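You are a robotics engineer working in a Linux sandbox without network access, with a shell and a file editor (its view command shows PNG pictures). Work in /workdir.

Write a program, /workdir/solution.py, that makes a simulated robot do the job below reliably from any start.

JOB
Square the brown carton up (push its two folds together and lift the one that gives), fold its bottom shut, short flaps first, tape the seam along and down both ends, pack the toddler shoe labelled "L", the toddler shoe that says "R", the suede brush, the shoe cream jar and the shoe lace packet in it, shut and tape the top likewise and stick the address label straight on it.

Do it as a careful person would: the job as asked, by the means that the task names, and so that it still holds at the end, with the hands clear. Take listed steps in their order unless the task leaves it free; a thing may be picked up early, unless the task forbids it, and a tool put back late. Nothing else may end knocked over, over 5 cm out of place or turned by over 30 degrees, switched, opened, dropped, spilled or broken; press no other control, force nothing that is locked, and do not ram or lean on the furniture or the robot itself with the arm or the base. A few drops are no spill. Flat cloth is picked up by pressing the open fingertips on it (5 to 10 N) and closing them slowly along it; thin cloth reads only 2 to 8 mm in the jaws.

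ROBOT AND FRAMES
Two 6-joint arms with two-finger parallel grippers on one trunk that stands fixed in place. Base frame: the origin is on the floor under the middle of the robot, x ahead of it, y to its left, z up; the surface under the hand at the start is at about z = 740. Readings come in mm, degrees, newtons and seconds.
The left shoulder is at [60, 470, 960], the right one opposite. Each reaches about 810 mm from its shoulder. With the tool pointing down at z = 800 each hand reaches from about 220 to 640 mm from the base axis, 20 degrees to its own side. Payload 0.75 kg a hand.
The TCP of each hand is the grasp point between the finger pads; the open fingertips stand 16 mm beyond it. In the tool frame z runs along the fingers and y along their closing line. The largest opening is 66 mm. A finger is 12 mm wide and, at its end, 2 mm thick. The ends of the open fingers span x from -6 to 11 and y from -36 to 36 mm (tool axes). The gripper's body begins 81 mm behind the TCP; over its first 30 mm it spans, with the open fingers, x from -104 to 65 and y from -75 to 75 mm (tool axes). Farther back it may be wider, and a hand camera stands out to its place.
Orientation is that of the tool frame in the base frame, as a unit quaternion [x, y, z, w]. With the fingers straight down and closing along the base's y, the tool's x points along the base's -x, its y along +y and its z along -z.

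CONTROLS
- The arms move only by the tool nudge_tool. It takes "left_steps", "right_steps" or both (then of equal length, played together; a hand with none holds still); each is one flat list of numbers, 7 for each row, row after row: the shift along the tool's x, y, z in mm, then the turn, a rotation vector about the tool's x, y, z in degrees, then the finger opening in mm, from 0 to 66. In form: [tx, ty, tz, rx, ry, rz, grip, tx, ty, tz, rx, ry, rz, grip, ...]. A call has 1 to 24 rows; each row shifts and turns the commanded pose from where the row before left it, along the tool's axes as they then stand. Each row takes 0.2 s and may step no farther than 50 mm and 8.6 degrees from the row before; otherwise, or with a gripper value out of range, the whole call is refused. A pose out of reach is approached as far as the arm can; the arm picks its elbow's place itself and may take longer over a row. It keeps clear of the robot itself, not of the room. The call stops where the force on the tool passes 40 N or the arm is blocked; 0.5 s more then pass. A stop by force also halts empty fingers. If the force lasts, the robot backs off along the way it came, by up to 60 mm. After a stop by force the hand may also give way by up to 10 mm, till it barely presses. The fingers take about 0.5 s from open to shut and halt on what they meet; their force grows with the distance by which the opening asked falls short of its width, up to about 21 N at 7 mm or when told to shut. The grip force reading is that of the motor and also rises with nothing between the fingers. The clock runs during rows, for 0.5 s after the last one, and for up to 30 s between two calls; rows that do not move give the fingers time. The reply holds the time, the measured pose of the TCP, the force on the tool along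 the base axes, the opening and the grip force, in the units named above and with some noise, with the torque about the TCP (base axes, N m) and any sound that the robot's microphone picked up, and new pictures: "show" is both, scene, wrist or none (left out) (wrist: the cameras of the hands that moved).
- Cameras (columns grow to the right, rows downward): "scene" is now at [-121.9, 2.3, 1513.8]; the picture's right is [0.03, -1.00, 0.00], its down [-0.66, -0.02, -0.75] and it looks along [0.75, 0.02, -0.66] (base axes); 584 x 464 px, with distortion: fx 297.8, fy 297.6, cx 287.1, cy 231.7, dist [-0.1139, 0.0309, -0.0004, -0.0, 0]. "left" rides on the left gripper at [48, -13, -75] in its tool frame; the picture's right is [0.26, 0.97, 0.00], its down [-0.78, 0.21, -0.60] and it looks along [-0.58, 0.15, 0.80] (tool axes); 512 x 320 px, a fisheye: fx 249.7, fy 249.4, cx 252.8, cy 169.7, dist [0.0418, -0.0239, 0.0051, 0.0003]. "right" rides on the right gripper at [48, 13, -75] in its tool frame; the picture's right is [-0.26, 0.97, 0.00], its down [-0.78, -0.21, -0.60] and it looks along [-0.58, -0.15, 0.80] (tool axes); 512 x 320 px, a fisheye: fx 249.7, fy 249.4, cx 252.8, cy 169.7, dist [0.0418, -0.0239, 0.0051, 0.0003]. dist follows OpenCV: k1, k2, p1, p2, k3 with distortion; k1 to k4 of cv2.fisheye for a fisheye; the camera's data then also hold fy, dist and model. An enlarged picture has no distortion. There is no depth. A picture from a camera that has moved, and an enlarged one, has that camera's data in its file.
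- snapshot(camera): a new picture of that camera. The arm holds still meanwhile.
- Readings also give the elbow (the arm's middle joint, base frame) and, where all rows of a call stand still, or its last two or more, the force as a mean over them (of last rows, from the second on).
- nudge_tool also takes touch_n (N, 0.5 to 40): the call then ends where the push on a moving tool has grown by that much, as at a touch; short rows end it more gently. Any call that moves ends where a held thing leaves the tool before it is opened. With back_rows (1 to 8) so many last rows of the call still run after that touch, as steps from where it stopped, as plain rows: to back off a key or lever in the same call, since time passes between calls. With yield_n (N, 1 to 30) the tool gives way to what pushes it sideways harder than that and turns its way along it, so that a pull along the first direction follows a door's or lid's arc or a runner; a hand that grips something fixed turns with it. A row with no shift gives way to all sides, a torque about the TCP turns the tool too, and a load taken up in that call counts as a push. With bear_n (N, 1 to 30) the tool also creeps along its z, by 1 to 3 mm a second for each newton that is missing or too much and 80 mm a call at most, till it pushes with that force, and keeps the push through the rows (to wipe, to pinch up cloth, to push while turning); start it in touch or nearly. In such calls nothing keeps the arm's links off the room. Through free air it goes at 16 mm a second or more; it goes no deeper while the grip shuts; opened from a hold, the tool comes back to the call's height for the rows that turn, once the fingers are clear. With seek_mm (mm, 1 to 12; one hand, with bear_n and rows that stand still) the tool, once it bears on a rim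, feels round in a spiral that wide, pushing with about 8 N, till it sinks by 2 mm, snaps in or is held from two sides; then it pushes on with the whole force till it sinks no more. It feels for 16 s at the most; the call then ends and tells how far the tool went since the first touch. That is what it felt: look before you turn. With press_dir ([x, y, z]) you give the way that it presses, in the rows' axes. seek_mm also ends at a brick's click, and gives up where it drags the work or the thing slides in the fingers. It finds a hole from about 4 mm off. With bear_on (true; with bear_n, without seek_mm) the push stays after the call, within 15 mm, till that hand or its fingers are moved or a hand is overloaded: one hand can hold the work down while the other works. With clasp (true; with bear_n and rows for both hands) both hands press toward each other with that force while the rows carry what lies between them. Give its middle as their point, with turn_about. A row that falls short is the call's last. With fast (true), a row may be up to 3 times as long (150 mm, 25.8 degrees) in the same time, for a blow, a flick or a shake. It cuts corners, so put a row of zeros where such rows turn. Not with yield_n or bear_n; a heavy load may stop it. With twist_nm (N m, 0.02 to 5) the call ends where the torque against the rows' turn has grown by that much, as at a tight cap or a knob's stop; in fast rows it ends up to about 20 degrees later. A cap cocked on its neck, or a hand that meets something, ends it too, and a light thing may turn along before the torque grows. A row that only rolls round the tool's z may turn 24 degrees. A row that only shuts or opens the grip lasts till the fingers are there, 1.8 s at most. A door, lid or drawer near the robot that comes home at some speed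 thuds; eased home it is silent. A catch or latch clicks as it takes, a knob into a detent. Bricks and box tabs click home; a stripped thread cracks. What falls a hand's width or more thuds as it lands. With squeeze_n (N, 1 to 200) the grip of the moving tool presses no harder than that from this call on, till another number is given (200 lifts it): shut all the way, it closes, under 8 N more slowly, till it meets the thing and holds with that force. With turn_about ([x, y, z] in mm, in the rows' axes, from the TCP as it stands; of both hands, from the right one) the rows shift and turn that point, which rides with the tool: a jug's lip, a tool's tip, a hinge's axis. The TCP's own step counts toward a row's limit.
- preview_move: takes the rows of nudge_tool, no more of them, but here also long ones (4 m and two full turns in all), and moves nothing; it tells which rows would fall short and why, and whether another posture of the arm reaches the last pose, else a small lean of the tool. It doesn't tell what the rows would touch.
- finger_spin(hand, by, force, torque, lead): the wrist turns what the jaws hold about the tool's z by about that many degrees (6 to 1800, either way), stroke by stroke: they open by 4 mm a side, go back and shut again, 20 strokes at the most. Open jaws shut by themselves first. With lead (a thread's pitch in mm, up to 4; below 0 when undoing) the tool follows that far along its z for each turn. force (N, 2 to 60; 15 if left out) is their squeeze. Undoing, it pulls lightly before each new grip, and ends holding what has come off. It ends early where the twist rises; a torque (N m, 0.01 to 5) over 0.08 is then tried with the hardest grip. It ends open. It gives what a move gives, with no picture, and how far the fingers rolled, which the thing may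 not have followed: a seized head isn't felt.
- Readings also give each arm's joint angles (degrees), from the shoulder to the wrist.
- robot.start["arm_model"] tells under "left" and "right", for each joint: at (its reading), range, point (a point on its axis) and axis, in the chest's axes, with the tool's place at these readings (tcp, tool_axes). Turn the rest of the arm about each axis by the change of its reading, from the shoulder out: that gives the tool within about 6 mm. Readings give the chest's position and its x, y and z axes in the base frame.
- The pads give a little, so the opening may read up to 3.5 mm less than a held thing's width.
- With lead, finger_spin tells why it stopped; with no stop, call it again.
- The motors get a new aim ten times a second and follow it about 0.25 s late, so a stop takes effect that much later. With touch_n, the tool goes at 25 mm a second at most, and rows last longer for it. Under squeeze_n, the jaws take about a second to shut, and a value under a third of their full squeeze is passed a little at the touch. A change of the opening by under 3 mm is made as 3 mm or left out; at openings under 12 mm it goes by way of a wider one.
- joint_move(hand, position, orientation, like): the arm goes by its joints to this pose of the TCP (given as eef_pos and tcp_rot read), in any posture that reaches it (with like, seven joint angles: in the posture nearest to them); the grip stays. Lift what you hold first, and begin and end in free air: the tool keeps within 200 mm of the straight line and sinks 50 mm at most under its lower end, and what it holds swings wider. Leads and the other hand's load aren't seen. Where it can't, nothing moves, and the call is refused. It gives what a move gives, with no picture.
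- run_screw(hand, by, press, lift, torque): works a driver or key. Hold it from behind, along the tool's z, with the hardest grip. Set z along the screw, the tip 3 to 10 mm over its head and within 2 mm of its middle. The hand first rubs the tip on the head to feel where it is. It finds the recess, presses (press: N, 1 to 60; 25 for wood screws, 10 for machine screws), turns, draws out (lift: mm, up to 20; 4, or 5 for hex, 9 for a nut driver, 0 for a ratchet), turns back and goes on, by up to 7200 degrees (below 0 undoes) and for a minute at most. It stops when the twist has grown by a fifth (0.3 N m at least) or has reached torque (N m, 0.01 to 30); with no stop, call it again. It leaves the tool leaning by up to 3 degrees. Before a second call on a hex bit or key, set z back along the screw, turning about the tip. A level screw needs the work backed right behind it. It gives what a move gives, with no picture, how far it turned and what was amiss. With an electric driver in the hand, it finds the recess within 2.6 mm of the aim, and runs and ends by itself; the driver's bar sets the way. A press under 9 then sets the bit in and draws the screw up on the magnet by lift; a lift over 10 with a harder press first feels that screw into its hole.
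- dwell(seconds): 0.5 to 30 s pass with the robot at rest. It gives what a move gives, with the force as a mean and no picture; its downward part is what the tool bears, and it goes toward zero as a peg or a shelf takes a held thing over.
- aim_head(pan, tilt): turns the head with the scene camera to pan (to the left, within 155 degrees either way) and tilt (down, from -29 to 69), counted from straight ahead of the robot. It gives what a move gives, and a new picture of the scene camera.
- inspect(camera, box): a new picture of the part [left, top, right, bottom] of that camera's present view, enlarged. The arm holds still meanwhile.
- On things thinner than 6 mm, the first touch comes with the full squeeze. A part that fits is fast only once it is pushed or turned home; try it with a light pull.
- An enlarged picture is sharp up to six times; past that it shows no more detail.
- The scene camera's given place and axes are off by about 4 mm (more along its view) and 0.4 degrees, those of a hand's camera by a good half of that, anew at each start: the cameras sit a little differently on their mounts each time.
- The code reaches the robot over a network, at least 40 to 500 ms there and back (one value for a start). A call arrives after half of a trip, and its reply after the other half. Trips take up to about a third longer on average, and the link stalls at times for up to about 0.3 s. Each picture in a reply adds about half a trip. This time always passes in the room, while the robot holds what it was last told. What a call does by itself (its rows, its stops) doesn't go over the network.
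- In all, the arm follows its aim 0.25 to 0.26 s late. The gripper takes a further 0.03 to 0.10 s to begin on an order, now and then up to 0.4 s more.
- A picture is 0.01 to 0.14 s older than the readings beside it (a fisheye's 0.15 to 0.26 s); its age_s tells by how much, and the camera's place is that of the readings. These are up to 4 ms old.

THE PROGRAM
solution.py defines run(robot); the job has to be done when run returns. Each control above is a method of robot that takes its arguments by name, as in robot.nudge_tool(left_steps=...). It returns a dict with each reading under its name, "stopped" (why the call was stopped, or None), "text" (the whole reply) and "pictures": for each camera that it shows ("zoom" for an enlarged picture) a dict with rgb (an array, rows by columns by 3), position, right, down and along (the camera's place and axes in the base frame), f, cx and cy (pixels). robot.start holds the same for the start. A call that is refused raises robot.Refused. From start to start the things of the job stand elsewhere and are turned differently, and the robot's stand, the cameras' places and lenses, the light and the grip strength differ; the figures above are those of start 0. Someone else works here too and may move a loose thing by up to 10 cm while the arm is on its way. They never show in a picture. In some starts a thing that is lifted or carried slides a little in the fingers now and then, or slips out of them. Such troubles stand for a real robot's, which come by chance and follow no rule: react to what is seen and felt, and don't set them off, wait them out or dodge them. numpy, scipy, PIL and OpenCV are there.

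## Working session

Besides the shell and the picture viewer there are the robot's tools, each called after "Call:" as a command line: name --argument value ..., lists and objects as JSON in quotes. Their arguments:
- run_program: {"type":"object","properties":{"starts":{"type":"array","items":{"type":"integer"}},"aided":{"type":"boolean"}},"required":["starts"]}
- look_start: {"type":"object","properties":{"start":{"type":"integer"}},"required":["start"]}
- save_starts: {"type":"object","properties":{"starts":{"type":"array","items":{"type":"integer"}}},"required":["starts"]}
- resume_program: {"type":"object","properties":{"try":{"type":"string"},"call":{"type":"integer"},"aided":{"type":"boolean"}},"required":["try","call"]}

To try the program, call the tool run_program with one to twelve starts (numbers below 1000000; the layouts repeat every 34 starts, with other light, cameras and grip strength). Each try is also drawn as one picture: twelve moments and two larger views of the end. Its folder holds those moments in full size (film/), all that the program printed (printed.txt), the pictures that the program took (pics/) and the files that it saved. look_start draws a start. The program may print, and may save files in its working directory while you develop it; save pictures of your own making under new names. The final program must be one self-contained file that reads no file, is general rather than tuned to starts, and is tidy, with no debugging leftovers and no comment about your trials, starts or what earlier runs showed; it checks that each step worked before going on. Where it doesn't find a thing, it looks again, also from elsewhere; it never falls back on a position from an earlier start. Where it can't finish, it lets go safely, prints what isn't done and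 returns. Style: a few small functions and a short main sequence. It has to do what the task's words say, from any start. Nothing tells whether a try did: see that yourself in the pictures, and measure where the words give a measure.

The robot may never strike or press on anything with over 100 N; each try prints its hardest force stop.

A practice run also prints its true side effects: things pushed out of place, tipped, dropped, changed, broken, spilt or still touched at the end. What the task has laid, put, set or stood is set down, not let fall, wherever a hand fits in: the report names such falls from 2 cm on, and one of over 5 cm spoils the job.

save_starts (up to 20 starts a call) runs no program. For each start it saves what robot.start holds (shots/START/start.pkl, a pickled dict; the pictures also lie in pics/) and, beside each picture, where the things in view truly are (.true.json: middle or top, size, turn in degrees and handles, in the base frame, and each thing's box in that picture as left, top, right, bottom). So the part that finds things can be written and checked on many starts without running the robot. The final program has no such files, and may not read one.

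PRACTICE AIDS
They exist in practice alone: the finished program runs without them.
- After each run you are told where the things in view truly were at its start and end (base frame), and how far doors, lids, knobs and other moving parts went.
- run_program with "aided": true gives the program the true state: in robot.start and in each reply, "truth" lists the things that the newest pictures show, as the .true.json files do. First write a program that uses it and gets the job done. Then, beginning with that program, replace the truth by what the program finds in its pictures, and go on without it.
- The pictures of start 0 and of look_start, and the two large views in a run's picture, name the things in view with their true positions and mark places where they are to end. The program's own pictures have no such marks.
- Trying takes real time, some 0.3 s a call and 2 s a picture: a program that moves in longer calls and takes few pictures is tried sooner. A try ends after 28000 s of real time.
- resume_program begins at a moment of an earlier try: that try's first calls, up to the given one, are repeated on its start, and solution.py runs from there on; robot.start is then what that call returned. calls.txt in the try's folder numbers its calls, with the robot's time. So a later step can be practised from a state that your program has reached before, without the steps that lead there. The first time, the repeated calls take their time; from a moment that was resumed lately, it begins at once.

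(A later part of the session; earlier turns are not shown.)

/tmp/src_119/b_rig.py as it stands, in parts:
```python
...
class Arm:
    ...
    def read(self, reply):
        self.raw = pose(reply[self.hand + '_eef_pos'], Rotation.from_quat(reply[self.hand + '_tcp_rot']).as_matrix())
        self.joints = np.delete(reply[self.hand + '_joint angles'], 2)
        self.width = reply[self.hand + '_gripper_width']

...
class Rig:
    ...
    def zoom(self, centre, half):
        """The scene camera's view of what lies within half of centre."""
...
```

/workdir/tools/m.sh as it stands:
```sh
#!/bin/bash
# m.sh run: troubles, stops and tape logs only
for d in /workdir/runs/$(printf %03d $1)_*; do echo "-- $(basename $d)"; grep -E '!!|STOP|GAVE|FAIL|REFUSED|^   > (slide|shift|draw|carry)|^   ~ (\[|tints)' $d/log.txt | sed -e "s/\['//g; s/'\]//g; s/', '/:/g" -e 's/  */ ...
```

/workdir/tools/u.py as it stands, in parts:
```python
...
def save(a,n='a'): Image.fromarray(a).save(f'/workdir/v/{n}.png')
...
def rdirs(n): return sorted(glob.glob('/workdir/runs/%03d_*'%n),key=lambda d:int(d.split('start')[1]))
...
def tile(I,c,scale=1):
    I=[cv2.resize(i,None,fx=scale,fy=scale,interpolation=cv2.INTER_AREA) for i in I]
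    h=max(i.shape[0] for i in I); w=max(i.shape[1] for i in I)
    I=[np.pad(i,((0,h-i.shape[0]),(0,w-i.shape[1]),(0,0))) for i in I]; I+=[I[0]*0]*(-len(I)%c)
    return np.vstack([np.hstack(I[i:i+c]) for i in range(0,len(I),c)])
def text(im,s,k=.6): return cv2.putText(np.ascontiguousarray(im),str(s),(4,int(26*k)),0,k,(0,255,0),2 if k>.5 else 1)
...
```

Call:
run_program --starts '[2042,2044,2046,2048,2050,2051,2102]' --aided true

```text
start 2042: the program ran to its end; ended at 870 s after 474 calls; force stops 0; side effects: none; picture: runs/121_start2042/film.png
truly, at the start (base frame, mm): brown carton middle [345.0, 90.0, 742.0], turned -76.0 degrees; toddler shoe middle [372.0, 405.0, 762.0], turned -15.0 degrees; brown carton inside top [302.0, 79.0, 828.0], turned -76.0 degrees; toddler shoe middle [340.0, 291.0, 762.0], turned -21.0 degrees; suede brush middle [561.0, 193.0, 754.0], turned 132.0 degrees; shoe cream jar middle [507.0, 426.0, 759.0], turned 123.0 degrees; shoe lace packet middle [598.0, 303.0, 751.0], turned 82.0 degrees; address label middle [431.0, -477.0, 815.0], turned -77.0 degrees; brown carton back wall middle [385.0, -76.0, 752.0], turned to 178.0 degrees (shut 90.0, open 0.0); brown carton back bottom flap middle [294.0, -97.0, 752.0], turned to 0.0 degrees (shut 90.0, open 0.0); brown carton back top flap middle [476.0, -54.0, 752.0], turned to 0.0 degrees (shut 90.0, open 0.0); brown carton front bottom flap middle [254.0, 68.0, 742.0], turned to 0.0 degrees (shut 90.0, open 0.0); brown carton left wall middle [337.0, 124.0, 749.0], turned to 2.0 degrees (shut 90.0, open 0.0); brown carton left bottom flap middle [250.0, 103.0, 749.0], turned to 0.0 degrees (shut 90.0, open 0.0); brown carton front top flap middle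 [437.0, 112.0, 742.0], turned to 0.0 degrees (shut 90.0, open 0.0); brown carton left top flap middle [425.0, 145.0, 749.0], turned to 0.0 degrees (shut 90.0, open 0.0)
truly, at the end (base frame, mm): brown carton middle [368.0, -109.0, 792.0], turned 151.0 degrees; suede brush middle [322.0, -52.0, 761.0], turned -33.0 degrees; shoe lace packet middle [347.0, -11.0, 758.0], turned -29.0 degrees; address label middle [403.0, -54.0, 845.0], turned -28.0 degrees; label feeder middle [456.0, -471.0, 777.0], turned -77.0 degrees; red tape gun middle [476.0, -291.0, 769.0], turned -8.0 degrees
truly, parts that move: brown carton back wall turns from 90 (shut) to 0 (open) degrees: 178 at the start, 87.7 to 178 on the way, 92.3 at the end; brown carton back bottom flap turns from 90 (shut) to 0 (open) degrees: 0 at the start, -2.5 to 90.3 on the way, 90 at the end; brown carton back top flap turns from 90 (shut) to 0 (open) degrees: 0 at the start, 0 to 90.3 on the way, 90.2 at the end; brown carton front bottom flap turns from 90 (shut) to 0 (open) degrees: 0 at the start, -2.2 to 90.3 on the way, 90 at the end; brown carton left wall turns from 90 (shut) to 0 (open) degrees: 2 at the start, 2 to 92.3 on the way, 87.7 at the end; brown carton left bottom flap turns from 90 (shut) to 0 (open) degrees: 0 at the start, 0 to 116.5 on the way, 89.7 at the end; brown carton front top flap turns from 90 (shut) to 0 (open) degrees: 0 at the start, -2.1 to 90.3 on the way, 90.2 at the end; brown carton left top flap turns from 90 (shut) to 0 (open) degrees: 0 at the start, 0 to 120.9 on the way, 90 at the end

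start 2044: the program ran to its end; ended at 905 s after 516 calls; force stops 1, the hardest at 40 N; side effects: none; picture: runs/121_start2044/film.png
truly, at the start (base frame, mm): toddler shoe middle [437.0, 442.0, 762.0], turned 31.0 degrees; brown carton inside top [335.0, 69.0, 828.0], turned -84.0 degrees; toddler shoe middle [357.0, 272.0, 762.0], turned 12.0 degrees; suede brush middle [537.0, 288.0, 754.0], turned -42.0 degrees; shoe cream jar middle [568.0, 185.0, 759.0], turned 160.0 degrees; shoe lace packet middle [672.0, 327.0, 751.0], turned 176.0 degrees; address label middle [438.0, -505.0, 815.0], turned -74.0 degrees; brown carton back bottom flap middle [304.0, -106.0, 752.0], turned to 0.0 degrees (shut 90.0, open 0.0); brown carton back wall middle [397.0, -96.0, 752.0], turned to 178.0 degrees (shut 90.0, open 0.0); brown carton front bottom flap middle [286.0, 63.0, 742.0], turned to 0.0 degrees (shut 90.0, open 0.0); brown carton left wall middle [376.0, 108.0, 749.0], turned to 2.0 degrees (shut 90.0, open 0.0); brown carton left bottom flap middle [286.0, 99.0, 749.0], turned to 0.0 degrees (shut 90.0, open 0.0); brown carton left top flap middle [465.0, 118.0, 749.0], turned to 0.0 degrees (shut 90.0, open 0.0); brown carton back top flap middle [490.0, -86.0, 752.0], turned to 0.0 degrees (shut 90.0, open 0.0); brown carton front top flap middle [473.0, 83.0, 742.0], turned to 0.0 degrees (shut 90.0, open 0.0)
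truly, at the end (base frame, mm): brown carton middle [365.0, -103.0, 792.0], turned 152.0 degrees; suede brush middle [320.0, -42.0, 761.0], turned -29.0 degrees; shoe lace packet middle [345.0, -7.0, 758.0], turned -27.0 degrees; address label middle [396.0, -50.0, 845.0], turned -28.0 degrees; label feeder middle [463.0, -498.0, 777.0], turned -75.0 degrees
truly, parts that move: brown carton back bottom flap turns from 90 (shut) to 0 (open) degrees: 0 at the start, -2.6 to 90.3 on the way, 90 at the end; brown carton back wall turns from 90 (shut) to 0 (open) degrees: 178 at the start, 88.4 to 178 on the way, 92.3 at the end; brown carton front bottom flap turns from 90 (shut) to 0 (open) degrees: 0 at the start, -2 to 90.3 on the way, 90 at the end; brown carton left wall turns from 90 (shut) to 0 (open) degrees: 2 at the start, 2 to 91.6 on the way, 87.7 at the end; brown carton left bottom flap turns from 90 (shut) to 0 (open) degrees: 0 at the start, 0 to 119.4 on the way, 89.7 at the end; brown carton left top flap turns from 90 (shut) to 0 (open) degrees: 0 at the start, 0 to 120.1 on the way, 90 at the end; brown carton back top flap turns from 90 (shut) to 0 (open) degrees: 0 at the start, 0 to 90.3 on the way, 90.2 at the end; brown carton front top flap turns from 90 (shut) to 0 (open) degrees: 0 at the start, -2 to 90.3 on the way, 90.2 at the end

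start 2046: the program ran to its end; ended at 1098 s after 555 calls; force stops 0; side effects: none; picture: runs/121_start2046/film.png
truly, at the start (base frame, mm): toddler shoe middle [336.0, 232.0, 762.0], turned -6.0 degrees; brown carton inside top [352.0, 46.0, 828.0], turned -105.0 degrees; toddler shoe middle [511.0, 263.0, 762.0], turned 8.0 degrees; suede brush middle [564.0, 72.0, 754.0], turned 70.0 degrees; shoe cream jar middle [409.0, 382.0, 759.0], turned -106.0 degrees; shoe lace packet middle [690.0, 264.0, 751.0], turned 150.0 degrees; address label middle [557.0, -560.0, 815.0], turned -104.0 degrees; brown carton back wall middle [352.0, -130.0, 752.0], turned to 178.0 degrees (shut 90.0, open 0.0); brown carton back bottom flap middle [261.0, -106.0, 752.0], turned to 0.0 degrees (shut 90.0, open 0.0); brown carton back top flap middle [442.0, -154.0, 752.0], turned to 0.0 degrees (shut 90.0, open 0.0); brown carton left wall middle [404.0, 68.0, 749.0], turned to 2.0 degrees (shut 90.0, open 0.0); brown carton front bottom flap middle [304.0, 58.0, 742.0], turned to 0.0 degrees (shut 90.0, open 0.0); brown carton left bottom flap middle [317.0, 91.0, 749.0], turned to 0.0 degrees (shut 90.0, open 0.0); brown carton front top flap middle [486.0, 11.0, 742.0], turned to 0.0 degrees (shut 90.0, open 0.0); brown carton left top flap middle [491.0, 45.0, 749.0], turned to 0.0 degrees (shut 90.0, open 0.0); red tape gun middle [443.0, -360.0, 769.0], turned 16.0 degrees
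truly, at the end (base frame, mm): brown carton middle [381.0, -119.0, 792.0], turned 152.0 degrees; suede brush middle [367.0, -4.0, 761.0], turned -28.0 degrees; shoe cream jar middle [350.0, -71.0, 766.0], turned -130.0 degrees; address label middle [392.0, -74.0, 845.0], turned -118.0 degrees; red tape gun middle [443.0, -359.0, 769.0], turned 17.0 degrees; fan grille middle [398.0, 708.0, 752.0], turned -90.0 degrees; timer knob middle [483.0, 658.0, 750.0], turned -140.0 degrees; label feeder middle [582.0, -567.0, 777.0], turned -104.0 degrees; shoe nozzle middle [534.0, 731.0, 789.0], turned -82.0 degrees
truly, parts that move: brown carton back wall turns from 90 (shut) to 0 (open) degrees: 178 at the start, 86 to 178 on the way, 92.3 at the end; brown carton back bottom flap turns from 90 (shut) to 0 (open) degrees: 0 at the start, -2.5 to 90.3 on the way, 90 at the end; brown carton back top flap turns from 90 (shut) to 0 (open) degrees: 0 at the start, 0 to 90.3 on the way, 90.1 at the end; brown carton left wall turns from 90 (shut) to 0 (open) degrees: 2 at the start, 2 to 94 on the way, 87.7 at the end; brown carton front bottom flap turns from 90 (shut) to 0 (open) degrees: 0 at the start, -1.8 to 90.3 on the way, 90 at the end; brown carton left bottom flap turns from 90 (shut) to 0 (open) degrees: 0 at the start, 0 to 118.4 on the way, 89.7 at the end; brown carton front top flap turns from 90 (shut) to 0 (open) degrees: 0 at the start, -2.9 to 90.3 on the way, 90.2 at the end; brown carton left top flap turns from 90 (shut) to 0 (open) degrees: 0 at the start, 0 to 117.4 on the way, 89.9 at the end

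start 2048: the program ran to its end; ended at 897 s after 512 calls; force stops 0; side effects: shoe lace packet was let fall 2 cm into its place; picture: runs/121_start2048/film.png
truly, at the start (base frame, mm): brown carton middle [491.0, 150.0, 742.0], turned -90.0 degrees; toddler shoe middle [421.0, 435.0, 762.0], turned 0.0 degrees; brown carton inside top [446.0, 150.0, 828.0], turned -90.0 degrees; toddler shoe middle [421.0, 345.0, 762.0], turned 0.0 degrees; suede brush middle [459.0, 537.0, 754.0], turned -103.0 degrees; shoe cream jar middle [709.0, 463.0, 759.0], turned 49.0 degrees; shoe lace packet middle [643.0, 372.0, 751.0], turned 168.0 degrees; address label middle [561.0, -400.0, 815.0], turned -90.0 degrees; brown carton back bottom flap middle [397.0, -20.0, 752.0], turned to 0.0 degrees (shut 90.0, open 0.0); brown carton front bottom flap middle [397.0, 150.0, 742.0], turned to 0.0 degrees (shut 90.0, open 0.0); brown carton left bottom flap middle [401.0, 185.0, 749.0], turned to 0.0 degrees (shut 90.0, open 0.0); brown carton back wall middle [491.0, -20.0, 752.0], turned to 178.0 degrees (shut 90.0, open 0.0); brown carton left wall middle [491.0, 185.0, 749.0], turned to 2.0 degrees (shut 90.0, open 0.0); brown carton back top flap middle [585.0, -20.0, 752.0], turned to 0.0 degrees (shut 90.0, open 0.0); brown carton left top flap middle [581.0, 185.0, 749.0], turned to 0.0 degrees (shut 90.0, open 0.0); brown carton front top flap middle [585.0, 150.0, 742.0], turned to 0.0 degrees (shut 90.0, open 0.0)
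truly, at the end (base frame, mm): brown carton middle [360.0, -104.0, 792.0], turned 150.0 degrees; suede brush middle [313.0, -44.0, 761.0], turned 147.0 degrees; shoe cream jar middle [361.0, -6.0, 766.0], turned -125.0 degrees; address label middle [400.0, -78.0, 845.0], turned -120.0 degrees; label feeder middle [587.0, -400.0, 777.0], turned -90.0 degrees
truly, parts that move: brown carton back bottom flap turns from 90 (shut) to 0 (open) degrees: 0 at the start, -2.5 to 90.3 on the way, 90 at the end; brown carton front bottom flap turns from 90 (shut) to 0 (open) degrees: 0 at the start, -2.4 to 90.3 on the way, 90 at the end; brown carton left bottom flap turns from 90 (shut) to 0 (open) degrees: 0 at the start, 0 to 116.8 on the way, 89.7 at the end; brown carton back wall turns from 90 (shut) to 0 (open) degrees: 178 at the start, 88.9 to 178 on the way, 92.3 at the end; brown carton left wall turns from 90 (shut) to 0 (open) degrees: 2 at the start, 2 to 91.1 on the way, 87.7 at the end; brown carton back top flap turns from 90 (shut) to 0 (open) degrees: 0 at the start, 0 to 90.3 on the way, 90.2 at the end; brown carton left top flap turns from 90 (shut) to 0 (open) degrees: 0 at the start, 0 to 120.1 on the way, 89.9 at the end; brown carton front top flap turns from 90 (shut) to 0 (open) degrees: 0 at the start, -2.7 to 90.4 on the way, 90.2 at the end

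start 2050: the program ran to its end; ended at 941 s after 529 calls; force stops 0; side effects: none; picture: runs/121_start2050/film.png
truly, at the start (base frame, mm): toddler shoe middle [371.0, 285.0, 762.0], turned 0.0 degrees; brown carton inside top [396.0, 0.0, 828.0], turned -90.0 degrees; toddler shoe middle [371.0, 195.0, 762.0], turned 0.0 degrees; suede brush middle [623.0, 100.0, 754.0], turned 63.0 degrees; shoe cream jar middle [675.0, 202.0, 759.0], turned -39.0 degrees; shoe lace packet middle [554.0, 365.0, 751.0], turned -57.0 degrees; address label middle [511.0, -550.0, 815.0], turned -90.0 degrees; brown carton back bottom flap middle [347.0, -170.0, 752.0], turned to 0.0 degrees (shut 90.0, open 0.0); brown carton back wall middle [441.0, -170.0, 752.0], turned to 178.0 degrees (shut 90.0, open 0.0); brown carton front bottom flap middle [347.0, 0.0, 742.0], turned to 0.0 degrees (shut 90.0, open 0.0); brown carton left bottom flap middle [351.0, 35.0, 749.0], turned to 0.0 degrees (shut 90.0, open 0.0); brown carton back top flap middle [535.0, -170.0, 752.0], turned to 0.0 degrees (shut 90.0, open 0.0); brown carton left wall middle [441.0, 35.0, 749.0], turned to 2.0 degrees (shut 90.0, open 0.0); brown carton front top flap middle [535.0, 0.0, 742.0], turned to 0.0 degrees (shut 90.0, open 0.0); brown carton left top flap middle [531.0, 35.0, 749.0], turned to 0.0 degrees (shut 90.0, open 0.0); red tape gun middle [455.0, -398.0, 769.0], turned 5.0 degrees
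truly, at the end (base frame, mm): brown carton middle [338.0, -112.0, 792.0], turned 146.0 degrees; suede brush middle [324.0, -6.0, 761.0], turned 146.0 degrees; shoe lace packet middle [296.0, -48.0, 758.0], turned 142.0 degrees; address label middle [375.0, -62.0, 845.0], turned -34.0 degrees; red tape gun middle [453.0, -393.0, 769.0], turned 5.0 degrees; label feeder middle [537.0, -550.0, 777.0], turned -90.0 degrees; fan grille middle [448.0, 708.0, 752.0], turned -90.0 degrees; timer knob middle [533.0, 658.0, 750.0], turned -140.0 degrees
truly, parts that move: brown carton back bottom flap turns from 90 (shut) to 0 (open) degrees: 0 at the start, -2.5 to 90.3 on the way, 90 at the end; brown carton back wall turns from 90 (shut) to 0 (open) degrees: 178 at the start, 82.5 to 178 on the way, 92.3 at the end; brown carton front bottom flap turns from 90 (shut) to 0 (open) degrees: 0 at the start, -1.8 to 90.3 on the way, 90 at the end; brown carton left bottom flap turns from 90 (shut) to 0 (open) degrees: 0 at the start, 0 to 115.9 on the way, 89.7 at the end; brown carton back top flap turns from 90 (shut) to 0 (open) degrees: 0 at the start, 0 to 90.3 on the way, 90.2 at the end; brown carton left wall turns from 90 (shut) to 0 (open) degrees: 2 at the start, 2 to 97.5 on the way, 87.7 at the end; brown carton front top flap turns from 90 (shut) to 0 (open) degrees: 0 at the start, -3 to 90.3 on the way, 90.2 at the end; brown carton left top flap turns from 90 (shut) to 0 (open) degrees: 0 at the start, 0 to 122.6 on the way, 89.9 at the end

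start 2051: the program ran to its end; ended at 935 s after 508 calls; force stops 0; side effects: none; picture: runs/121_start2051/film.png
truly, at the start (base frame, mm): toddler shoe middle [421.0, 435.0, 762.0], turned 0.0 degrees; brown carton inside top [446.0, 150.0, 828.0], turned -90.0 degrees; toddler shoe middle [628.0, 525.0, 762.0], turned 92.0 degrees; suede brush middle [641.0, 346.0, 754.0], turned -95.0 degrees; shoe cream jar middle [717.0, 429.0, 759.0], turned -109.0 degrees; shoe lace packet middle [546.0, 458.0, 751.0], turned 126.0 degrees; address label middle [561.0, -400.0, 815.0], turned -90.0 degrees; brown carton back bottom flap middle [397.0, -20.0, 752.0], turned to 0.0 degrees (shut 90.0, open 0.0); brown carton back wall middle [491.0, -20.0, 752.0], turned to 178.0 degrees (shut 90.0, open 0.0); brown carton front bottom flap middle [397.0, 150.0, 742.0], turned to 0.0 degrees (shut 90.0, open 0.0); brown carton left bottom flap middle [401.0, 185.0, 749.0], turned to 0.0 degrees (shut 90.0, open 0.0); brown carton back top flap middle [585.0, -20.0, 752.0], turned to 0.0 degrees (shut 90.0, open 0.0); brown carton left wall middle [491.0, 185.0, 749.0], turned to 2.0 degrees (shut 90.0, open 0.0); brown carton front top flap middle [585.0, 150.0, 742.0], turned to 0.0 degrees (shut 90.0, open 0.0); red tape gun middle [505.0, -248.0, 769.0], turned 5.0 degrees; brown carton left top flap middle [581.0, 185.0, 749.0], turned to 0.0 degrees (shut 90.0, open 0.0)
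truly, at the end (base frame, mm): brown carton middle [371.0, -108.0, 792.0], turned 150.0 degrees; shoe cream jar middle [372.0, -5.0, 766.0], turned 93.0 degrees; shoe lace packet middle [322.0, -43.0, 758.0], turned -32.0 degrees; address label middle [396.0, -68.0, 845.0], turned -120.0 degrees; label feeder middle [587.0, -400.0, 777.0], turned -90.0 degrees
truly, parts that move: brown carton back bottom flap turns from 90 (shut) to 0 (open) degrees: 0 at the start, -2.6 to 90.3 on the way, 90 at the end; brown carton back wall turns from 90 (shut) to 0 (open) degrees: 178 at the start, 88.7 to 178 on the way, 92.3 at the end; brown carton front bottom flap turns from 90 (shut) to 0 (open) degrees: 0 at the start, -1.8 to 90.3 on the way, 90 at the end; brown carton left bottom flap turns from 90 (shut) to 0 (open) degrees: 0 at the start, -0.1 to 119.8 on the way, 89.7 at the end; brown carton back top flap turns from 90 (shut) to 0 (open) degrees: 0 at the start, 0 to 90.3 on the way, 90.2 at the end; brown carton left wall turns from 90 (shut) to 0 (open) degrees: 2 at the start, 2 to 91.3 on the way, 87.7 at the end; brown carton front top flap turns from 90 (shut) to 0 (open) degrees: 0 at the start, -1.3 to 90.4 on the way, 90.2 at the end; brown carton left top flap turns from 90 (shut) to 0 (open) degrees: 0 at the start, 0 to 120.5 on the way, 89.9 at the end

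start 2102: the program ran to its end; ended at 863 s after 497 calls; force stops 0; side effects: none; picture: runs/121_start2102/film.png
truly, at the start (base frame, mm): brown carton middle [471.0, 221.0, 742.0], turned -98.0 degrees; toddler shoe middle [440.0, 502.0, 762.0], turned -11.0 degrees; brown carton inside top [427.0, 227.0, 828.0], turned -98.0 degrees; toddler shoe middle [339.0, 399.0, 762.0], turned 8.0 degrees; suede brush middle [439.0, 605.0, 754.0], turned 167.0 degrees; shoe cream jar middle [322.0, 572.0, 759.0], turned -20.0 degrees; shoe lace packet middle [555.0, 435.0, 751.0], turned 75.0 degrees; address label middle [524.0, -363.0, 815.0], turned -122.0 degrees; brown carton back bottom flap middle [355.0, 66.0, 752.0], turned to 0.0 degrees (shut 90.0, open 0.0); brown carton back wall middle [448.0, 53.0, 752.0], turned to 178.0 degrees (shut 90.0, open 0.0); brown carton front bottom flap middle [378.0, 234.0, 742.0], turned to 0.0 degrees (shut 90.0, open 0.0); brown carton left bottom flap middle [387.0, 268.0, 749.0], turned to 0.0 degrees (shut 90.0, open 0.0); brown carton back top flap middle [541.0, 40.0, 752.0], turned to 0.0 degrees (shut 90.0, open 0.0); brown carton left wall middle [476.0, 256.0, 749.0], turned to 2.0 degrees (shut 90.0, open 0.0); red tape gun middle [474.0, -173.0, 769.0], turned -8.0 degrees; brown carton left top flap middle [565.0, 244.0, 749.0], turned to 0.0 degrees (shut 90.0, open 0.0)
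truly, at the end (base frame, mm): brown carton middle [379.0, -97.0, 792.0], turned 151.0 degrees; suede brush middle [328.0, -39.0, 761.0], turned -28.0 degrees; shoe lace packet middle [354.0, 5.0, 758.0], turned -27.0 degrees; address label middle [402.0, -58.0, 845.0], turned -118.0 degrees; label feeder middle [546.0, -377.0, 777.0], turned -122.0 degrees
truly, parts that move: brown carton back bottom flap turns from 90 (shut) to 0 (open) degrees: 0 at the start, -3.2 to 90.3 on the way, 90 at the end; brown carton back wall turns from 90 (shut) to 0 (open) degrees: 178 at the start, 84.3 to 178 on the way, 92.3 at the end; brown carton front bottom flap turns from 90 (shut) to 0 (open) degrees: 0 at the start, -1.9 to 90.3 on the way, 90 at the end; brown carton left bottom flap turns from 90 (shut) to 0 (open) degrees: 0 at the start, 0 to 121.5 on the way, 89.7 at the end; brown carton back top flap turns from 90 (shut) to 0 (open) degrees: 0 at the start, -1.5 to 90.3 on the way, 90.1 at the end; brown carton left wall turns from 90 (shut) to 0 (open) degrees: 2 at the start, 2 to 95.7 on the way, 87.7 at the end; brown carton left top flap turns from 90 (shut) to 0 (open) degrees: 0 at the start, 0 to 118.1 on the way, 89.9 at the end; brown carton front top flap turns from 90 (shut) to 0 (open) degrees: 0 at the start, -2.4 to 90.4 on the way, 90.2 at the end
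```

```bash
cd /workdir && bash tools/m.sh 121 | sed -E 's/; T ([0-9-]+ ){12}[0-9-]+//g' | cut -c1-230; grep -h "in box" runs/121_*/log.txt | cut -c1-220; grep -c "== home" runs/121_*/log.txt
```

```text
-- 121_start2042
slide_flat (344 88 13) (385 68 0);
 ~ [1 1 0 0] | | rr(25) | | [6 2 0 2] | | rrr | rrr | | [6 3 0 0] | | r(24) | r(24) | (24) | S | [7 4 5 0]
 T 43 38; T 83 87;carry;
 ~ [2 0 0 0] | | r(25) | | [6 2 0 1] | | rrr | rrr | | [6 2 -1 0] | | r | rSr | | S | [8 3 4 0]
 T 51 46; T 91 86;
-- 121_start2044
slide_flat (378 73 6) (415 33 10);
 ~ [1 -1 -2 0] | | rr(24) | | [4 0 -4 1] | | rrr | rrr | | [2 1 -3 0] | | r | r | | S | [4 0 -3 0]
 T 57 54; T 93 91;carry;
 REFUSED joint_move it found no way there; nothing moved
 #367 STOP attempt:fold_first_long:fold_right_long:move stopped in row 6 (right hand): the force on the tool passed its limit at 40 N (the readings ar
 !! fold a long flap of the top: stopped in row 6 (right hand): the force on the tool passed its limit at 40 N (the readings are from after the stop);
carry;
 ~ [0 -1 -2 0] | | rr(24) | | [3 0 -3 1] | | rrr | rrr | | [1 2 -2 0] | | r | r | | S | [3 1 -2 0]
 T 61 57; T 85 81;
-- 121_start2046
slide_flat (395 38 -15) (385 18 0);shift_gun (439 -356 17) (455 -293 -7);
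 ~ [3 -2 0 0] | | rr(25) | | [6 0 -2 2] | | rrr | rrr | | [6 0 -2 0] | | r | r | | S | [6 0 -1 0]
 T 68 61; T 70 78;carry;draw_in packet;draw_in brush;draw_in brush;
 ~ [4 -1 0 0] | | rr(24) | | [7 0 -2 2] | | rrr | rrr | | [6 0 -2 0] | | r | rSr | | S | [6 0 -2 0]
 T 71 66; T 65 67;shift_gun (453 -293 -6) (439 -356 17);
-- 121_start2048
slide_flat (492 149 0) (430 129 5);
 ~ [0 -2 -1 0] | | rr(25) | | [4 0 -5 1] | | rrr | rrr | | [3 0 -5 0] | | r(23) | r(24) | (23) | S | [4 0 -3 0]
 T 50 49; T 68 68;carry;
 !! pack the first thing: the shoe is not where it was
draw_in jar;
 ~ [2 -3 -2 0] | | rr(24) | | [5 -1 -3 1] | | rr | rrr | | [4 0 -4 0] | | r | rSr | | S | [3 3 -5 0]
 T 56 47; T 72 72;
-- 121_start2050
shift_gun (456 -396 4) (473 -356 -12);
 ~ [3 1 1 1] | | rr(25) | | [8 2 1 1] | | rrr | rrr | | [6 4 1 0] | | r | r(24) | (23) | S | [8 4 4 0]
 T 62 60; T 58 59;carry;draw_in jar;draw_in brush;
 ~ [2 1 1 1] | | rr(25) | r | [6 2 0 1] | | rrr | rr | | [5 5 0 0] | | r | rSr | | S | [7 4 3 0]
 T 76 67; T 69 70;shift_gun (475 -349 -11) (454 -395 5);
-- 121_start2051
 ~ [2 -1 3 1] | | rr(24) | | [6 0 2 2] | | rrr | rrr | | [5 -1 1 0] | | r | r | | S | [5 0 3 0]
 T 41 35; T 63 70;carry;
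 !! pack the first thing: the shoe is not where it was
draw_in brush;draw_in jar;
 ~ [1 -1 0 1] | | rr(24) | | [5 0 -1 2] | | rrr | rrr | | [5 0 -3 0] | | r | rSr | | S | [8 1 -2 0]
 T 41 35; T 73 73;
-- 121_start2102
shift_gun (473 -172 -7) (473 -222 -7);slide_flat (470 221 -8) (475 161 -10);
 ~ [1 -3 -4 0] | | rr(24) | | [4 -3 -7 0] | | rr | rrr | r | [1 0 -4 0] | | r | r(23) | (23) | S | [2 0 -3 0]
 T 43 40; T 82 91;carry;
 ~ [3 -3 -4 0] | | rr(24) | | [6 0 -3 1] | | rrr | rrr | | [4 1 -3 0] | | r | r | | S | [6 2 -2 0]
 T 67 65; T 93 93;shift_gun (471 -220 -5) (485 -194 -7);
   in box [(' shoe', -34, -54, -23, 0), (' shoe', 39, -52, -23, 0), ('brush', -57, 65, -31, 0), ('m jar', 61, 51, -26, 0), ('acket', -9, 63, -34, 0)]
   in box [(' shoe', -33, -53, -23, 0), (' shoe', 39, -52, -23, 0), ('brush', -53, 65, -31, 0), ('m jar', 52, 48, -26, 0), ('acket', -11, 58, -34, 0)]
   in box [(' shoe', -41, -55, -23, 0), (' shoe', 34, -53, -23, 0), ('brush', 3, 65, -31, 0), ('m jar', -64, 47, -26, 0), ('acket', 54, 70, -34, 0)]
   in box [(' shoe', -37, -53, -23, 0), (' shoe', 38, -50, -23, 0), ('brush', -59, 71, -31, 0), ('m jar', -3, 48, -26, 0), ('acket', 58, 70, -34, 0)]
   in box [(' shoe', -36, -54, -23, 0), (' shoe', 36, -48, -23, 0), ('brush', -7, 71, -31, 0), ('m jar', 60, 52, -26, 0), ('acket', -57, 70, -34, 0)]
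   in box [(' shoe', 39, -50, -23, 0), (' shoe', -33, -53, -23, 0), ('brush', 59, 71, -31, 0), ('m jar', 2, 50, -26, 0), ('acket', -56, 73, -34, 0)]
   in box [(' shoe', -33, -55, -23, 0), (' shoe', 35, -52, -23, 0), ('brush', -59, 71, -31, 0), ('m jar', 61, 51, -26, 0), ('acket', -8, 68, -34, 0)]
runs/121_start2042/log.txt:1
runs/121_start2044/log.txt:1
runs/121_start2046/log.txt:1
runs/121_start2048/log.txt:1
runs/121_start2050/log.txt:1
runs/121_start2051/log.txt:1
runs/121_start2102/log.txt:1
```

```bash
cd /workdir && cat src/i_pack.py
```

```text
# ---------------------------------------------------------------- packing

GOODS = {'shoe': (130, 56, 44), 'brush': (95, 34, 28), 'packet': (75, 40, 22), 'jar': (52, 52, 38)}


def thing_box(kind, place):
    length, width, height = GOODS[kind]
    return box(place, (-length / 2, -width / 2, 0), (length / 2, width / 2, height))


def grasp(kind, lean=0):
    """The hand on a thing, leaning back along its length by that much more than it will in the carton."""
    tip, el = {'shoe': ((-22, 0, 16), 76), 'jar': ((0, 0, 7), 90)}.get(kind, ((19, 0, 7), 90))
    return point(tip, 0, el - lean)


def nearing(kind, place, lean):
    """The hand's way to a thing, from where its camera sees it well."""
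    hand = place @ grasp(kind, lean)
    return [peering(1, raised(place, 20)[:3, 3], 165, hand), raised(hand, 45), hand]


def plan_grasp(rig, name):
    """The best way to take the thing: (merit, its pose as the hand takes it, lean)."""
    kind, place = kind_of(name), rig.places[name]
    cost = lambda lean: 0.3 * abs(lean) + 0.1 * lean * (kind != 'shoe')
    merit = lambda way: min(ease(rig, 'left', nearing(kind, *way), 66, least=-6), 14) - cost(way[1])
    turns = range(0, 360, 20) if kind == 'jar' else (0, 180)
    with rig.without(name):
        way = max(((place @ turn(UP, a), lean) for a in turns for lean in range(-15, 16, 5)), key=merit)
        return merit(way), *way


def slot(kind, packed):
    """The shoes lie side by side at the far end; the small things fill the near end from its sides to its middle."""
    kinds = list(map(kind_of, packed))
    if kind == 'shoe':
        return 36 - 72 * kinds.count('shoe'), -46
    widths = [GOODS[k][1] for k in kinds + [kind] if k != 'shoe']
    across = (widths[-1] / 2 - 72, 72 - widths[-1] / 2, (widths[0] - widths[min(1, len(widths) - 1)]) / 2)[len(widths) - 1]
    return across, 49 if kind == 'jar' else 67


def lowering(work, kind, t, s, lean, inside=0):
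    """The hand's way down into the carton, where it leans by inside; it tilts to keep its body in the middle of the opening."""
    tilt, deep = -0.47 * t, s - 6 * (kind == 'shoe')
    rim = GOODS[kind][1] / 2 * abs(sin(tilt)) + GOODS[kind][0] / 2.5 * abs(sin(lean - inside))
    keys = [(0.3 * t, 0.3 * s, 165, 0.3 * tilt, 10 if kind == 'shoe' else 20), (0.93 * t, s, 48 + rim, tilt, inside / 2),
            (t, deep, rim - 27, tilt, inside), (t, deep, rim - 47, tilt, inside)]
    return [work @ move_by(*key[:3]) @ turn(LEFT, key[3]) @ turn(UP, -90) @ grasp(kind, key[4]) for key in keys]


def plan_lowering(work, kind, packed, lean):
    """The way that sets a thing down as level as the arm's reach allows; at the near end, the hand has no room to lean back."""
    forward = min(lean, 0) * (kind != 'shoe')
    ways = (lowering(work, kind, *slot(kind, packed), lean, forward * share) for share in (1, 0.5, 0))
    return max(ways, key=lambda way: min(room(1, way), 9))


def pick(rig, name, place, lean):
    """Takes the thing as it lies at a last close look, and gives the hand's pose there."""
    kind = kind_of(name)
    rig.go('left', densely(nearing(kind, place, lean)), grip=66)
    seen = look_closely(rig, 'left', name)
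    turned_by = wrap(yaw_of(seen) - yaw_of(place), 180) * (kind != 'jar')
    expect(abs(turned_by) < 20, f'the {kind} has been turned')
    hand = spot(*seen[:2, 3], yaw_of(place) + turned_by) @ grasp(kind, lean)
    rig.move(left=raised(hand, 55))
    rig.settle('left')
    rig.move(left=hand, speed=80)
    rig.settle('left')
    expect(holds(rig.jaws('left', 0), kind), f'the {kind} is not in the fingers')
    note(rig, name)
    rig.left.cargo = at(inv(grasp(kind, lean)), corners([thing_box(kind, pose())], 40))
    return hand


def holds(width, kind):
    return GOODS[kind][1] * 0.55 < width < GOODS[kind][1] + 6


def set_down(rig, kind, way):
    """Follows the way with a thing in the fingers, lets it go and comes back; a hand that catches on an edge tries beside it."""
    rig.move(left=way[1], speed=100)
    rig.settle('left')
    for aside in (pose(), move_by(y=7), move_by(y=-7), move_by(-7)):
        rig.move(left=[t @ aside for t in way[1:3]], speed=100)
        if gap(rig.left.tcp, rig.left.aim) < 14:
            rig.settle('left')
            break
    rig.move(left=way[3], speed=40, rest=1)
    expect(holds(rig.left.width, kind), f'the {kind} has slipped out of the fingers')
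    rig.jaws('left', min(rig.left.width + 12, 66))
    rig.left.unload()
    rig.move(left=way[1::-1], speed=120)


def carrying_one(rig, kind):
    return rig.left.grip == 0 and holds(rig.left.width, kind)


def over_carton(rig):
    return (abs(at(inv(rig.carton.frame), rig.left.tcp[:3, 3])[:2]) < (75, 110)).all()


def put_back(rig, kind, hand, way):
    if carrying_one(rig, kind):
        rig.move(left=[rig.left.aim] + [t for t in way[1::-1] if over_carton(rig) and t[2, 3] > rig.left.aim[2, 3]], speed=90)
        rig.go('left', [raised(hand, 90), hand])
        set_down(rig, kind, [raised(hand, h) for h in (90, 55, 20, 0)])


def drawings(kind, place):
    """Ways to draw a thing nearer, pinched at its near end or raked from behind: (cost, (opening, hand, end))."""
    length, width, height = GOODS[kind]
    home = bearing(place[:3, 3] - shoulder(1))
    along = home + wrap(yaw_of(place) - home, 180) * (kind != 'jar')
    for el, skew, pull in product(range(36, 67, 5), range(-42, 29, 14), (60, 100)):
        cost, way = (100 - pull) / 14 + abs(skew) / 14, turn(UP, home + skew)[:3, 0] * -pull
        hand = spot(*place[:2, 3], along) @ point((37 - length / 2, 0, 8), np.clip(skew, -14, 14), el)
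        yield cost, (66, hand, shifted(hand, way))
        c, s = abs(cos(along - home - skew)), abs(sin(along - home - skew)) + 1e-9
        behind = min(length / 2 * c + width / 2 * s, (width / 2 + 28 * c) / s) + 9 + 13 * cos(el) / sin(el)
        tip = at(spot(*place[:2, 3], home + skew), (behind, 0, height - 13))
        yield cost + 1, (44, point(tip, home + skew, el), point(tip + way, home + skew, el + pull / 5))


def drawing_path(hand, end):
    return densely([raised(hand, 60), hand, end, raised(end, 60)], 2)


def plan_drawing(rig, name):
    """The best way to draw the thing to where the hand can take it from above: (merit, opening, hand, end)."""
    kind, place = kind_of(name), rig.places[name]

    def eases(way):
        opening, hand, end = way
        there = shifted(place, (end - hand)[:3, 3] * (1, 1, 0))
        yield ease(rig, 'left', drawing_path(hand, end), opening, least=-6)
        yield clear_of_things(rig, corners([thing_box(kind, there)], 20)) + 5
        yield max(0, distance(there[None, :3, 3], rig.blocks['carton']) - 30) / 4

    with rig.without(name):
        way = best_place(list(drawings(kind, place)), eases)
        return min(eases(way)), *way


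def draw_in(rig, name):
    kind, _ = kind_of(name), look_at(rig, 'left', name)
    merit, opening, hand, end = plan_drawing(rig, name)
    expect(merit > -3, f'the {kind} is out of reach')
    rig.go('left', drawing_path(hand, end), grip=opening)
    rig.move(left=raised(hand, 50), speed=60)
    rig.settle('left')
    rig.move(left=hand, speed=50)
    rig.settle('left')
    note(rig, name)
    expect(opening < 66 or holds(rig.jaws('left', 0), kind), f'the {kind} is not in the fingers')
    rig.move(left=end, speed=50, rest=1)
    rig.jaws('left', opening)
    rig.move(left=[shifted(end, (hand - end)[:3, 3] * 0.06 + 12 * UP), raised(end, 90)], speed=90)


# ---------------------------------------------------------------- the address label

LABEL_HIGH = 75


def label_corner(az):
    """Where the label's free end is pinched; fingers that come from the side keep farther from the feeder's edge."""
    return vec(np.interp(az, (45, 90), (-38, -47)), -17, 0)


def on_label(az, h=0, dx=0, pitch=8):
    """The fingers on the corner of the label, in the label's frame."""
    return pose(label_corner(az) + (dx, 0, h)) @ turn(LEFT, pitch) @ point((0, 0, 0), az, 0, 90)


def peeling(label, az):
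    hand = label @ point(label_corner(az), az, 8, 90)
    pulled = lambda out, h: shifted(hand, h * UP - out * label[:3, 0])
    return [raised(back(hand, 60), 90), back(hand, 50), hand, pulled(25, 6), pulled(50, 60), pulled(0, 120)]


def laying(goal, az):
    """The hand's way down to the lid, and out from under the label."""
    down = [goal @ on_label(az, *key) for key in ((62, 8, 10), (44, 8, 10), (25, 3, 12), (8, 0, 14))]
    return down + [goal @ move_by(4, -34) @ on_label(az, 13, 0, 14), goal @ move_by(4, -50) @ on_label(az, 100, 0, 14)]


def dab(goal, x, y=0, h=0):
    return point(at(goal, (x, y, h)), -88, 52)


def plan_label(rig, label, work):
    """Where the label goes, along the seam or else across it, and from which side it is pinched: (goal, azimuth)."""
    def eases(plan):
        goal, az = plan
        yield clear_of_things(rig, np.vstack([at(t, GRIPPER_POINTS) for t in laying(goal, az)])) + 3
        yield room(1, [dab(goal, 25, 0, 90), dab(goal, 48, -22), dab(goal, -48, -22)]) + 3
        yield room(-1, densely(peeling(label, az) + laying(goal, az), 2)) + 3
        with rig.without('label'):
            yield ease(rig, 'right', peeling(label, az), 26)
    goals = [(cost + abs(s) / 16, work @ move_by(t, s, LID) @ turn(UP, yaw))
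             for cost, t, yaw in ((0, -42, -90), (7, -22, 0)) for s in range(-50, 26, 15)]
    return best_place([(cost + abs(az - 50) / 15, (goal, az)) for cost, goal in goals for az in range(10, 91, 10)], eases)


def take_label(rig, label, goal, az):
    way = peeling(label, az) + laying(goal, az)[:1]
    rig.go('right', densely(way + laying(goal, az)[1:]), grip=26)
    rig.move(right=way[1])
    rig.settle('right')
    rig.move(right=way[2], speed=50)
    rig.settle('right')
    rig.jaws('right', 0)
    rig.move(right=way[3], speed=25)
    rig.move(right=way[4:], speed=90)


def label_over(rig, goal):
    """Whether something white hangs over that place on the lid."""
    view = rig.zoom(goal[:3, 3], 150)
    brown = view.sample(cardness(view), view.project(at(goal, shell((-26, 5, 58), (0, 28, 59), 4))))
    return np.mean(brown > 0.5) < 0.5


def lay_label(rig, goal, az):
    """Lowers the label's drooping end on the lid, pins it and draws the fingers out from under the other end."""
    way = laying(goal, az)
    rig.go('left', [dab(goal, 25, 0, 150), dab(goal, 25), dab(goal, 50), dab(goal, -50)], grip=0)
    rig.move(right=way[0])
    rig.settle('right')
    rig.move(right=way[1:4], speed=30)
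    rig.move(left=dab(goal, 25, 0, 15))
    rig.settle('left')
    rig.move(left=rig.left.pushing(dab(goal, 25), -8 * UP), speed=30, rest=1)
    rig.jaws('right', 14)
    rig.move(right=way[4], speed=30)
    rig.move(right=way[5])
    rig.move(left=dab(goal, 25, 0, 40), speed=60)


def press_label(rig, goal):
    """Dabs the label down from end to end; stroking it would drag the carton along."""
    rig.go('left', [dab(goal, 25, 0, 40), dab(goal, 50), dab(goal, -50)], grip=0)
    for x in (48, 3, -22, -46):
        pressed = rig.left.pushing(dab(goal, x), -6 * UP)
        rig.move(left=[dab(goal, x, 0, 20), pressed, pressed, dab(goal, x, 0, 20)], speed=60)
    rig.move(left=dab(goal, -46, 0, 120))


def label_straight(rig, goal):
    view, (x, y) = rig.zoom(goal[:3, 3], 150), goal[:2, 3]
    view.pose = spot(x, y, 0, LABEL_HIGH) @ inv(goal) @ view.pose
    sure, label = find(view, 'label', (x - 60, x + 60, y - 60, y + 60))[0]
    return sure > SURE['label'] and abs(yaw_of(label)) < 8
```

```bash
cd /workdir && python3 tools/tv.py 121 2044 352 385 | cut -c1-200; grep -n -A12 "== pack5" runs/121_start2044/log.txt | cut -c1-150; cat > /tmp/ends.py <<'E'
exec(open('/workdir/tools/u.py').read())
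I=[]
for run in sys.argv[1:]:
  for d in rdirs(int(run)):
    f=sorted(glob.glob(d+'/pics/*zoom.png'),key=lambda f:int(os.path.basename(f).split('_')[0]))[-1]
    I.append(text(np.array(Image.open(f).convert('RGB')),os.path.basename(d)))
save(tile(I,4,.62))
E
python3 /tmp/ends.py 118 121
```

```text
352 dwell as_main/_run_code/mark |l [344 150 953] off [-2 0 1] F [3 -7 -1] q3 112 q5 -55 |r [387 -132 962] off [1 -2 0] F [6 6 -2] q3 106 q5 37   
353 joint ld_right_long/go/swing |r [552 -139 1065] off [0 0 -2] F [-7 -4 0] q3 101 q5 -12   
354 joint ld_right_long/go/swing |r [413 -210 987] off [0 1 -1] F [0 1 3] q3 119 q5 -74   
355 joint ld_right_long/go/swing |l [319 -33 1071] off [-1 0 -2] F [-5 7 0] q3 105 q5 -6   
356 joint ld_right_long/go/swing |l [291 24 1002] off [-2 -1 -2] F [-3 6 -1] q3 97 q5 41   
357 inspe carton_view/dev_f/zoom Lt=68 Lw=88 Rb=90 Rt=66 [346, -89, 792] y153 t90  
358 nudge t_long/fold_right_long |l [378 -20 869] off [-1 0 2] F [-11 13 3] q3 52 q5 73   
359 nudge fold_right_long/settle   
360 nudge fold_right_long/settle   
361 nudge t_long/fold_right_long |l [378 -20 820] off [0 3 -7] F [2 -3 1] q3 56 q5 66   
362 nudge t_long/fold_right_long |r [417 -121 951] off [-1 -1 -2] F [-6 -3 2] q3 113 q5 -65   
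363 nudge fold_right_long/settle   
364 nudge t_long/fold_right_long |r [445 -66 897] off [12 -4 39] F [-17 -22 27] q3 99 q5 -54   
365 nudge g/fold_right_long/jaws   
366 nudge t_long/fold_right_long |l [383 202 1002] off [0 -1 1] F [7 -4 0] q3 114 q5 40   
367 nudge t_long/fold_right_long |l [383 202 1002] off [0 0 0] F [1 1 0] q3 114 q5 40 |r [457 -44 828] off [10 0 105] F [4 2 3] q3 92 q5 -47   stopped in row 6 (right hand): the force on the tool pass
368 nudge attempt/withdraw |l [369 223 1070] off [-1 0 7] F [0 -2 -5] q3 108 q5 53 |r [466 -44 933] off [0 -1 1] F [4 1 2] q3 92 q5 -47   
369 nudge attempt/withdraw |l [369 223 1120] off [-1 1 4] F [0 -1 -4] q3 99 q5 62   
370 joint withdraw/park/go/swing |l [297 490 1075] off [-1 -1 2] F [7 0 3] q3 116 q5 83   
371 nudge attempt/withdraw |r [463 -86 981] off [0 -2 13] F [8 5 -3] q3 96 q5 -52   
372 nudge attempt/withdraw |r [463 -86 1031] off [1 -4 13] F [0 0 -4] q3 93 q5 -53   
373 joint withdraw/park/go/swing |r [571 -416 1157] off [0 0 0] F [8 2 2] q3 104 q5 15   
374 joint withdraw/park/go/swing |r [297 -490 1075] off [-1 0 2] F [6 1 3] q3 115 q5 84   
375 inspe carton_view/dev_f/zoom [374, -71, 792] y163 t90  
376 joint dev_g/carry/go/swing |l [443 159 953] off [0 1 -2] F [-8 3 2] q3 93 q5 82   
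377 joint dev_g/carry/go/swing |r [479 -416 1053] off [0 0 -2] F [0 0 5] q3 122 q5 25   
378 joint dev_g/carry/go/swing |r [352 -133 969] off [1 0 0] F [1 1 2] q3 129 q5 -33   
379 inspe carton_view/dev_f/zoom Fb=90 Kb=90 Lt=82 Lw=88 Rt=66 [374, -71, 792] y163 t90  
380 nudge in_reach/dev_g/carry |l [434 130 823] off [0 1 -3] F [-8 3 5] q3 91 q5 77 |r [361 -104 839] off [-1 0 2] F [-5 -5 4] q3 128 q5 -42   
381 nudge dev_g/carry/settle   
382 nudge dev_g/carry/settle   
383 nudge in_reach/dev_g/carry |l [424 100 823] off [9 11 0] F [-5 18 7] q3 90 q5 75 |r [370 -74 839] off [ 3 -12 -12] F [-10 -22 4] q3 122 q5 -38   
384 nudge in_reach/dev_g/carry |l [418 71 839] off [14 15 -4] F [-5 15 1] q3 77 q5 81 |r [332 -90 855] off [0 -6 -9] F [1 -5 -6] q3 133 q5 -36   
385 nudge in_reach/dev_g/carry |l [418 71 817] off [13 12 6] F [-6 18 12] q3 76 q5 81 |r [332 -90 833] off [-3 -7 -10] F [-8 -14 6] q3 133 q5 -40   
107:== pack5 call 335 t 573.7 real 961 cpu 44
108-   f ['sink_shorts', 'unmoved'] a 0.85 (383 -10 63) moved 0 err [-0.4 -0.9  0.1] [0 0 0 0] sh 2.3
109-   f ['confirm_flaps', 'confirm'] a 0.76 (383 -10 63) moved 0 err [ 0.1 -2.2 -0.2] [0 0 0 0] sh 2.8
110-   f ['confirm_flaps', 'confirm'] a 0.90 (383 -10 63) moved 0 err [ 0.2 -2.  -0.2] [ 0 68  0 75] sh 2.6
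111-== shorts2 call 352 t 603.6 real 1036 cpu 46
112-   f ['fold_right_long', 'unmoved'] a 0.89 (383 -10 63) moved 0 err [ 0.1 -2.  -0.2] [ 0 68  0 75] sh 2.7
113-   #367 STOP ['attempt', 'fold_first_long', 'fold_right_long', 'move'] stopped in row 6 (right hand): the force on the tool passed its limit at 40
114-  !! Trouble while trying to fold a long flap of the top: stopped in row 6 (right hand): the force on the tool passed its limit at 40 N (the readi
115-  !f ['_run_code', 'look_at_carton'] a 0.89 (397 12 73) moved 26 err [-0.1 -2.1 -0.3] [ 0 68  0 75] sh 2.6
116-   > carry
117-   f ['carry', 'unmoved'] a 0.89 (397 12 73) moved 0 err [-0.  -2.1 -0.3] [ 0 68  0 75] sh 2.6
118-   f ['in_reach', 'look_at_carton'] a 0.89 (383 -9 64) moved 8 err [ 0.2 -1.3 -0.1] [ 0 68  0 75] sh 2.5
119-   f ['fold_right_long', 'unmoved'] a 0.88 (383 -9 64) moved 0 err [ 0.  -1.4  0. ] [ 0 68  0 75] sh 2.7
```

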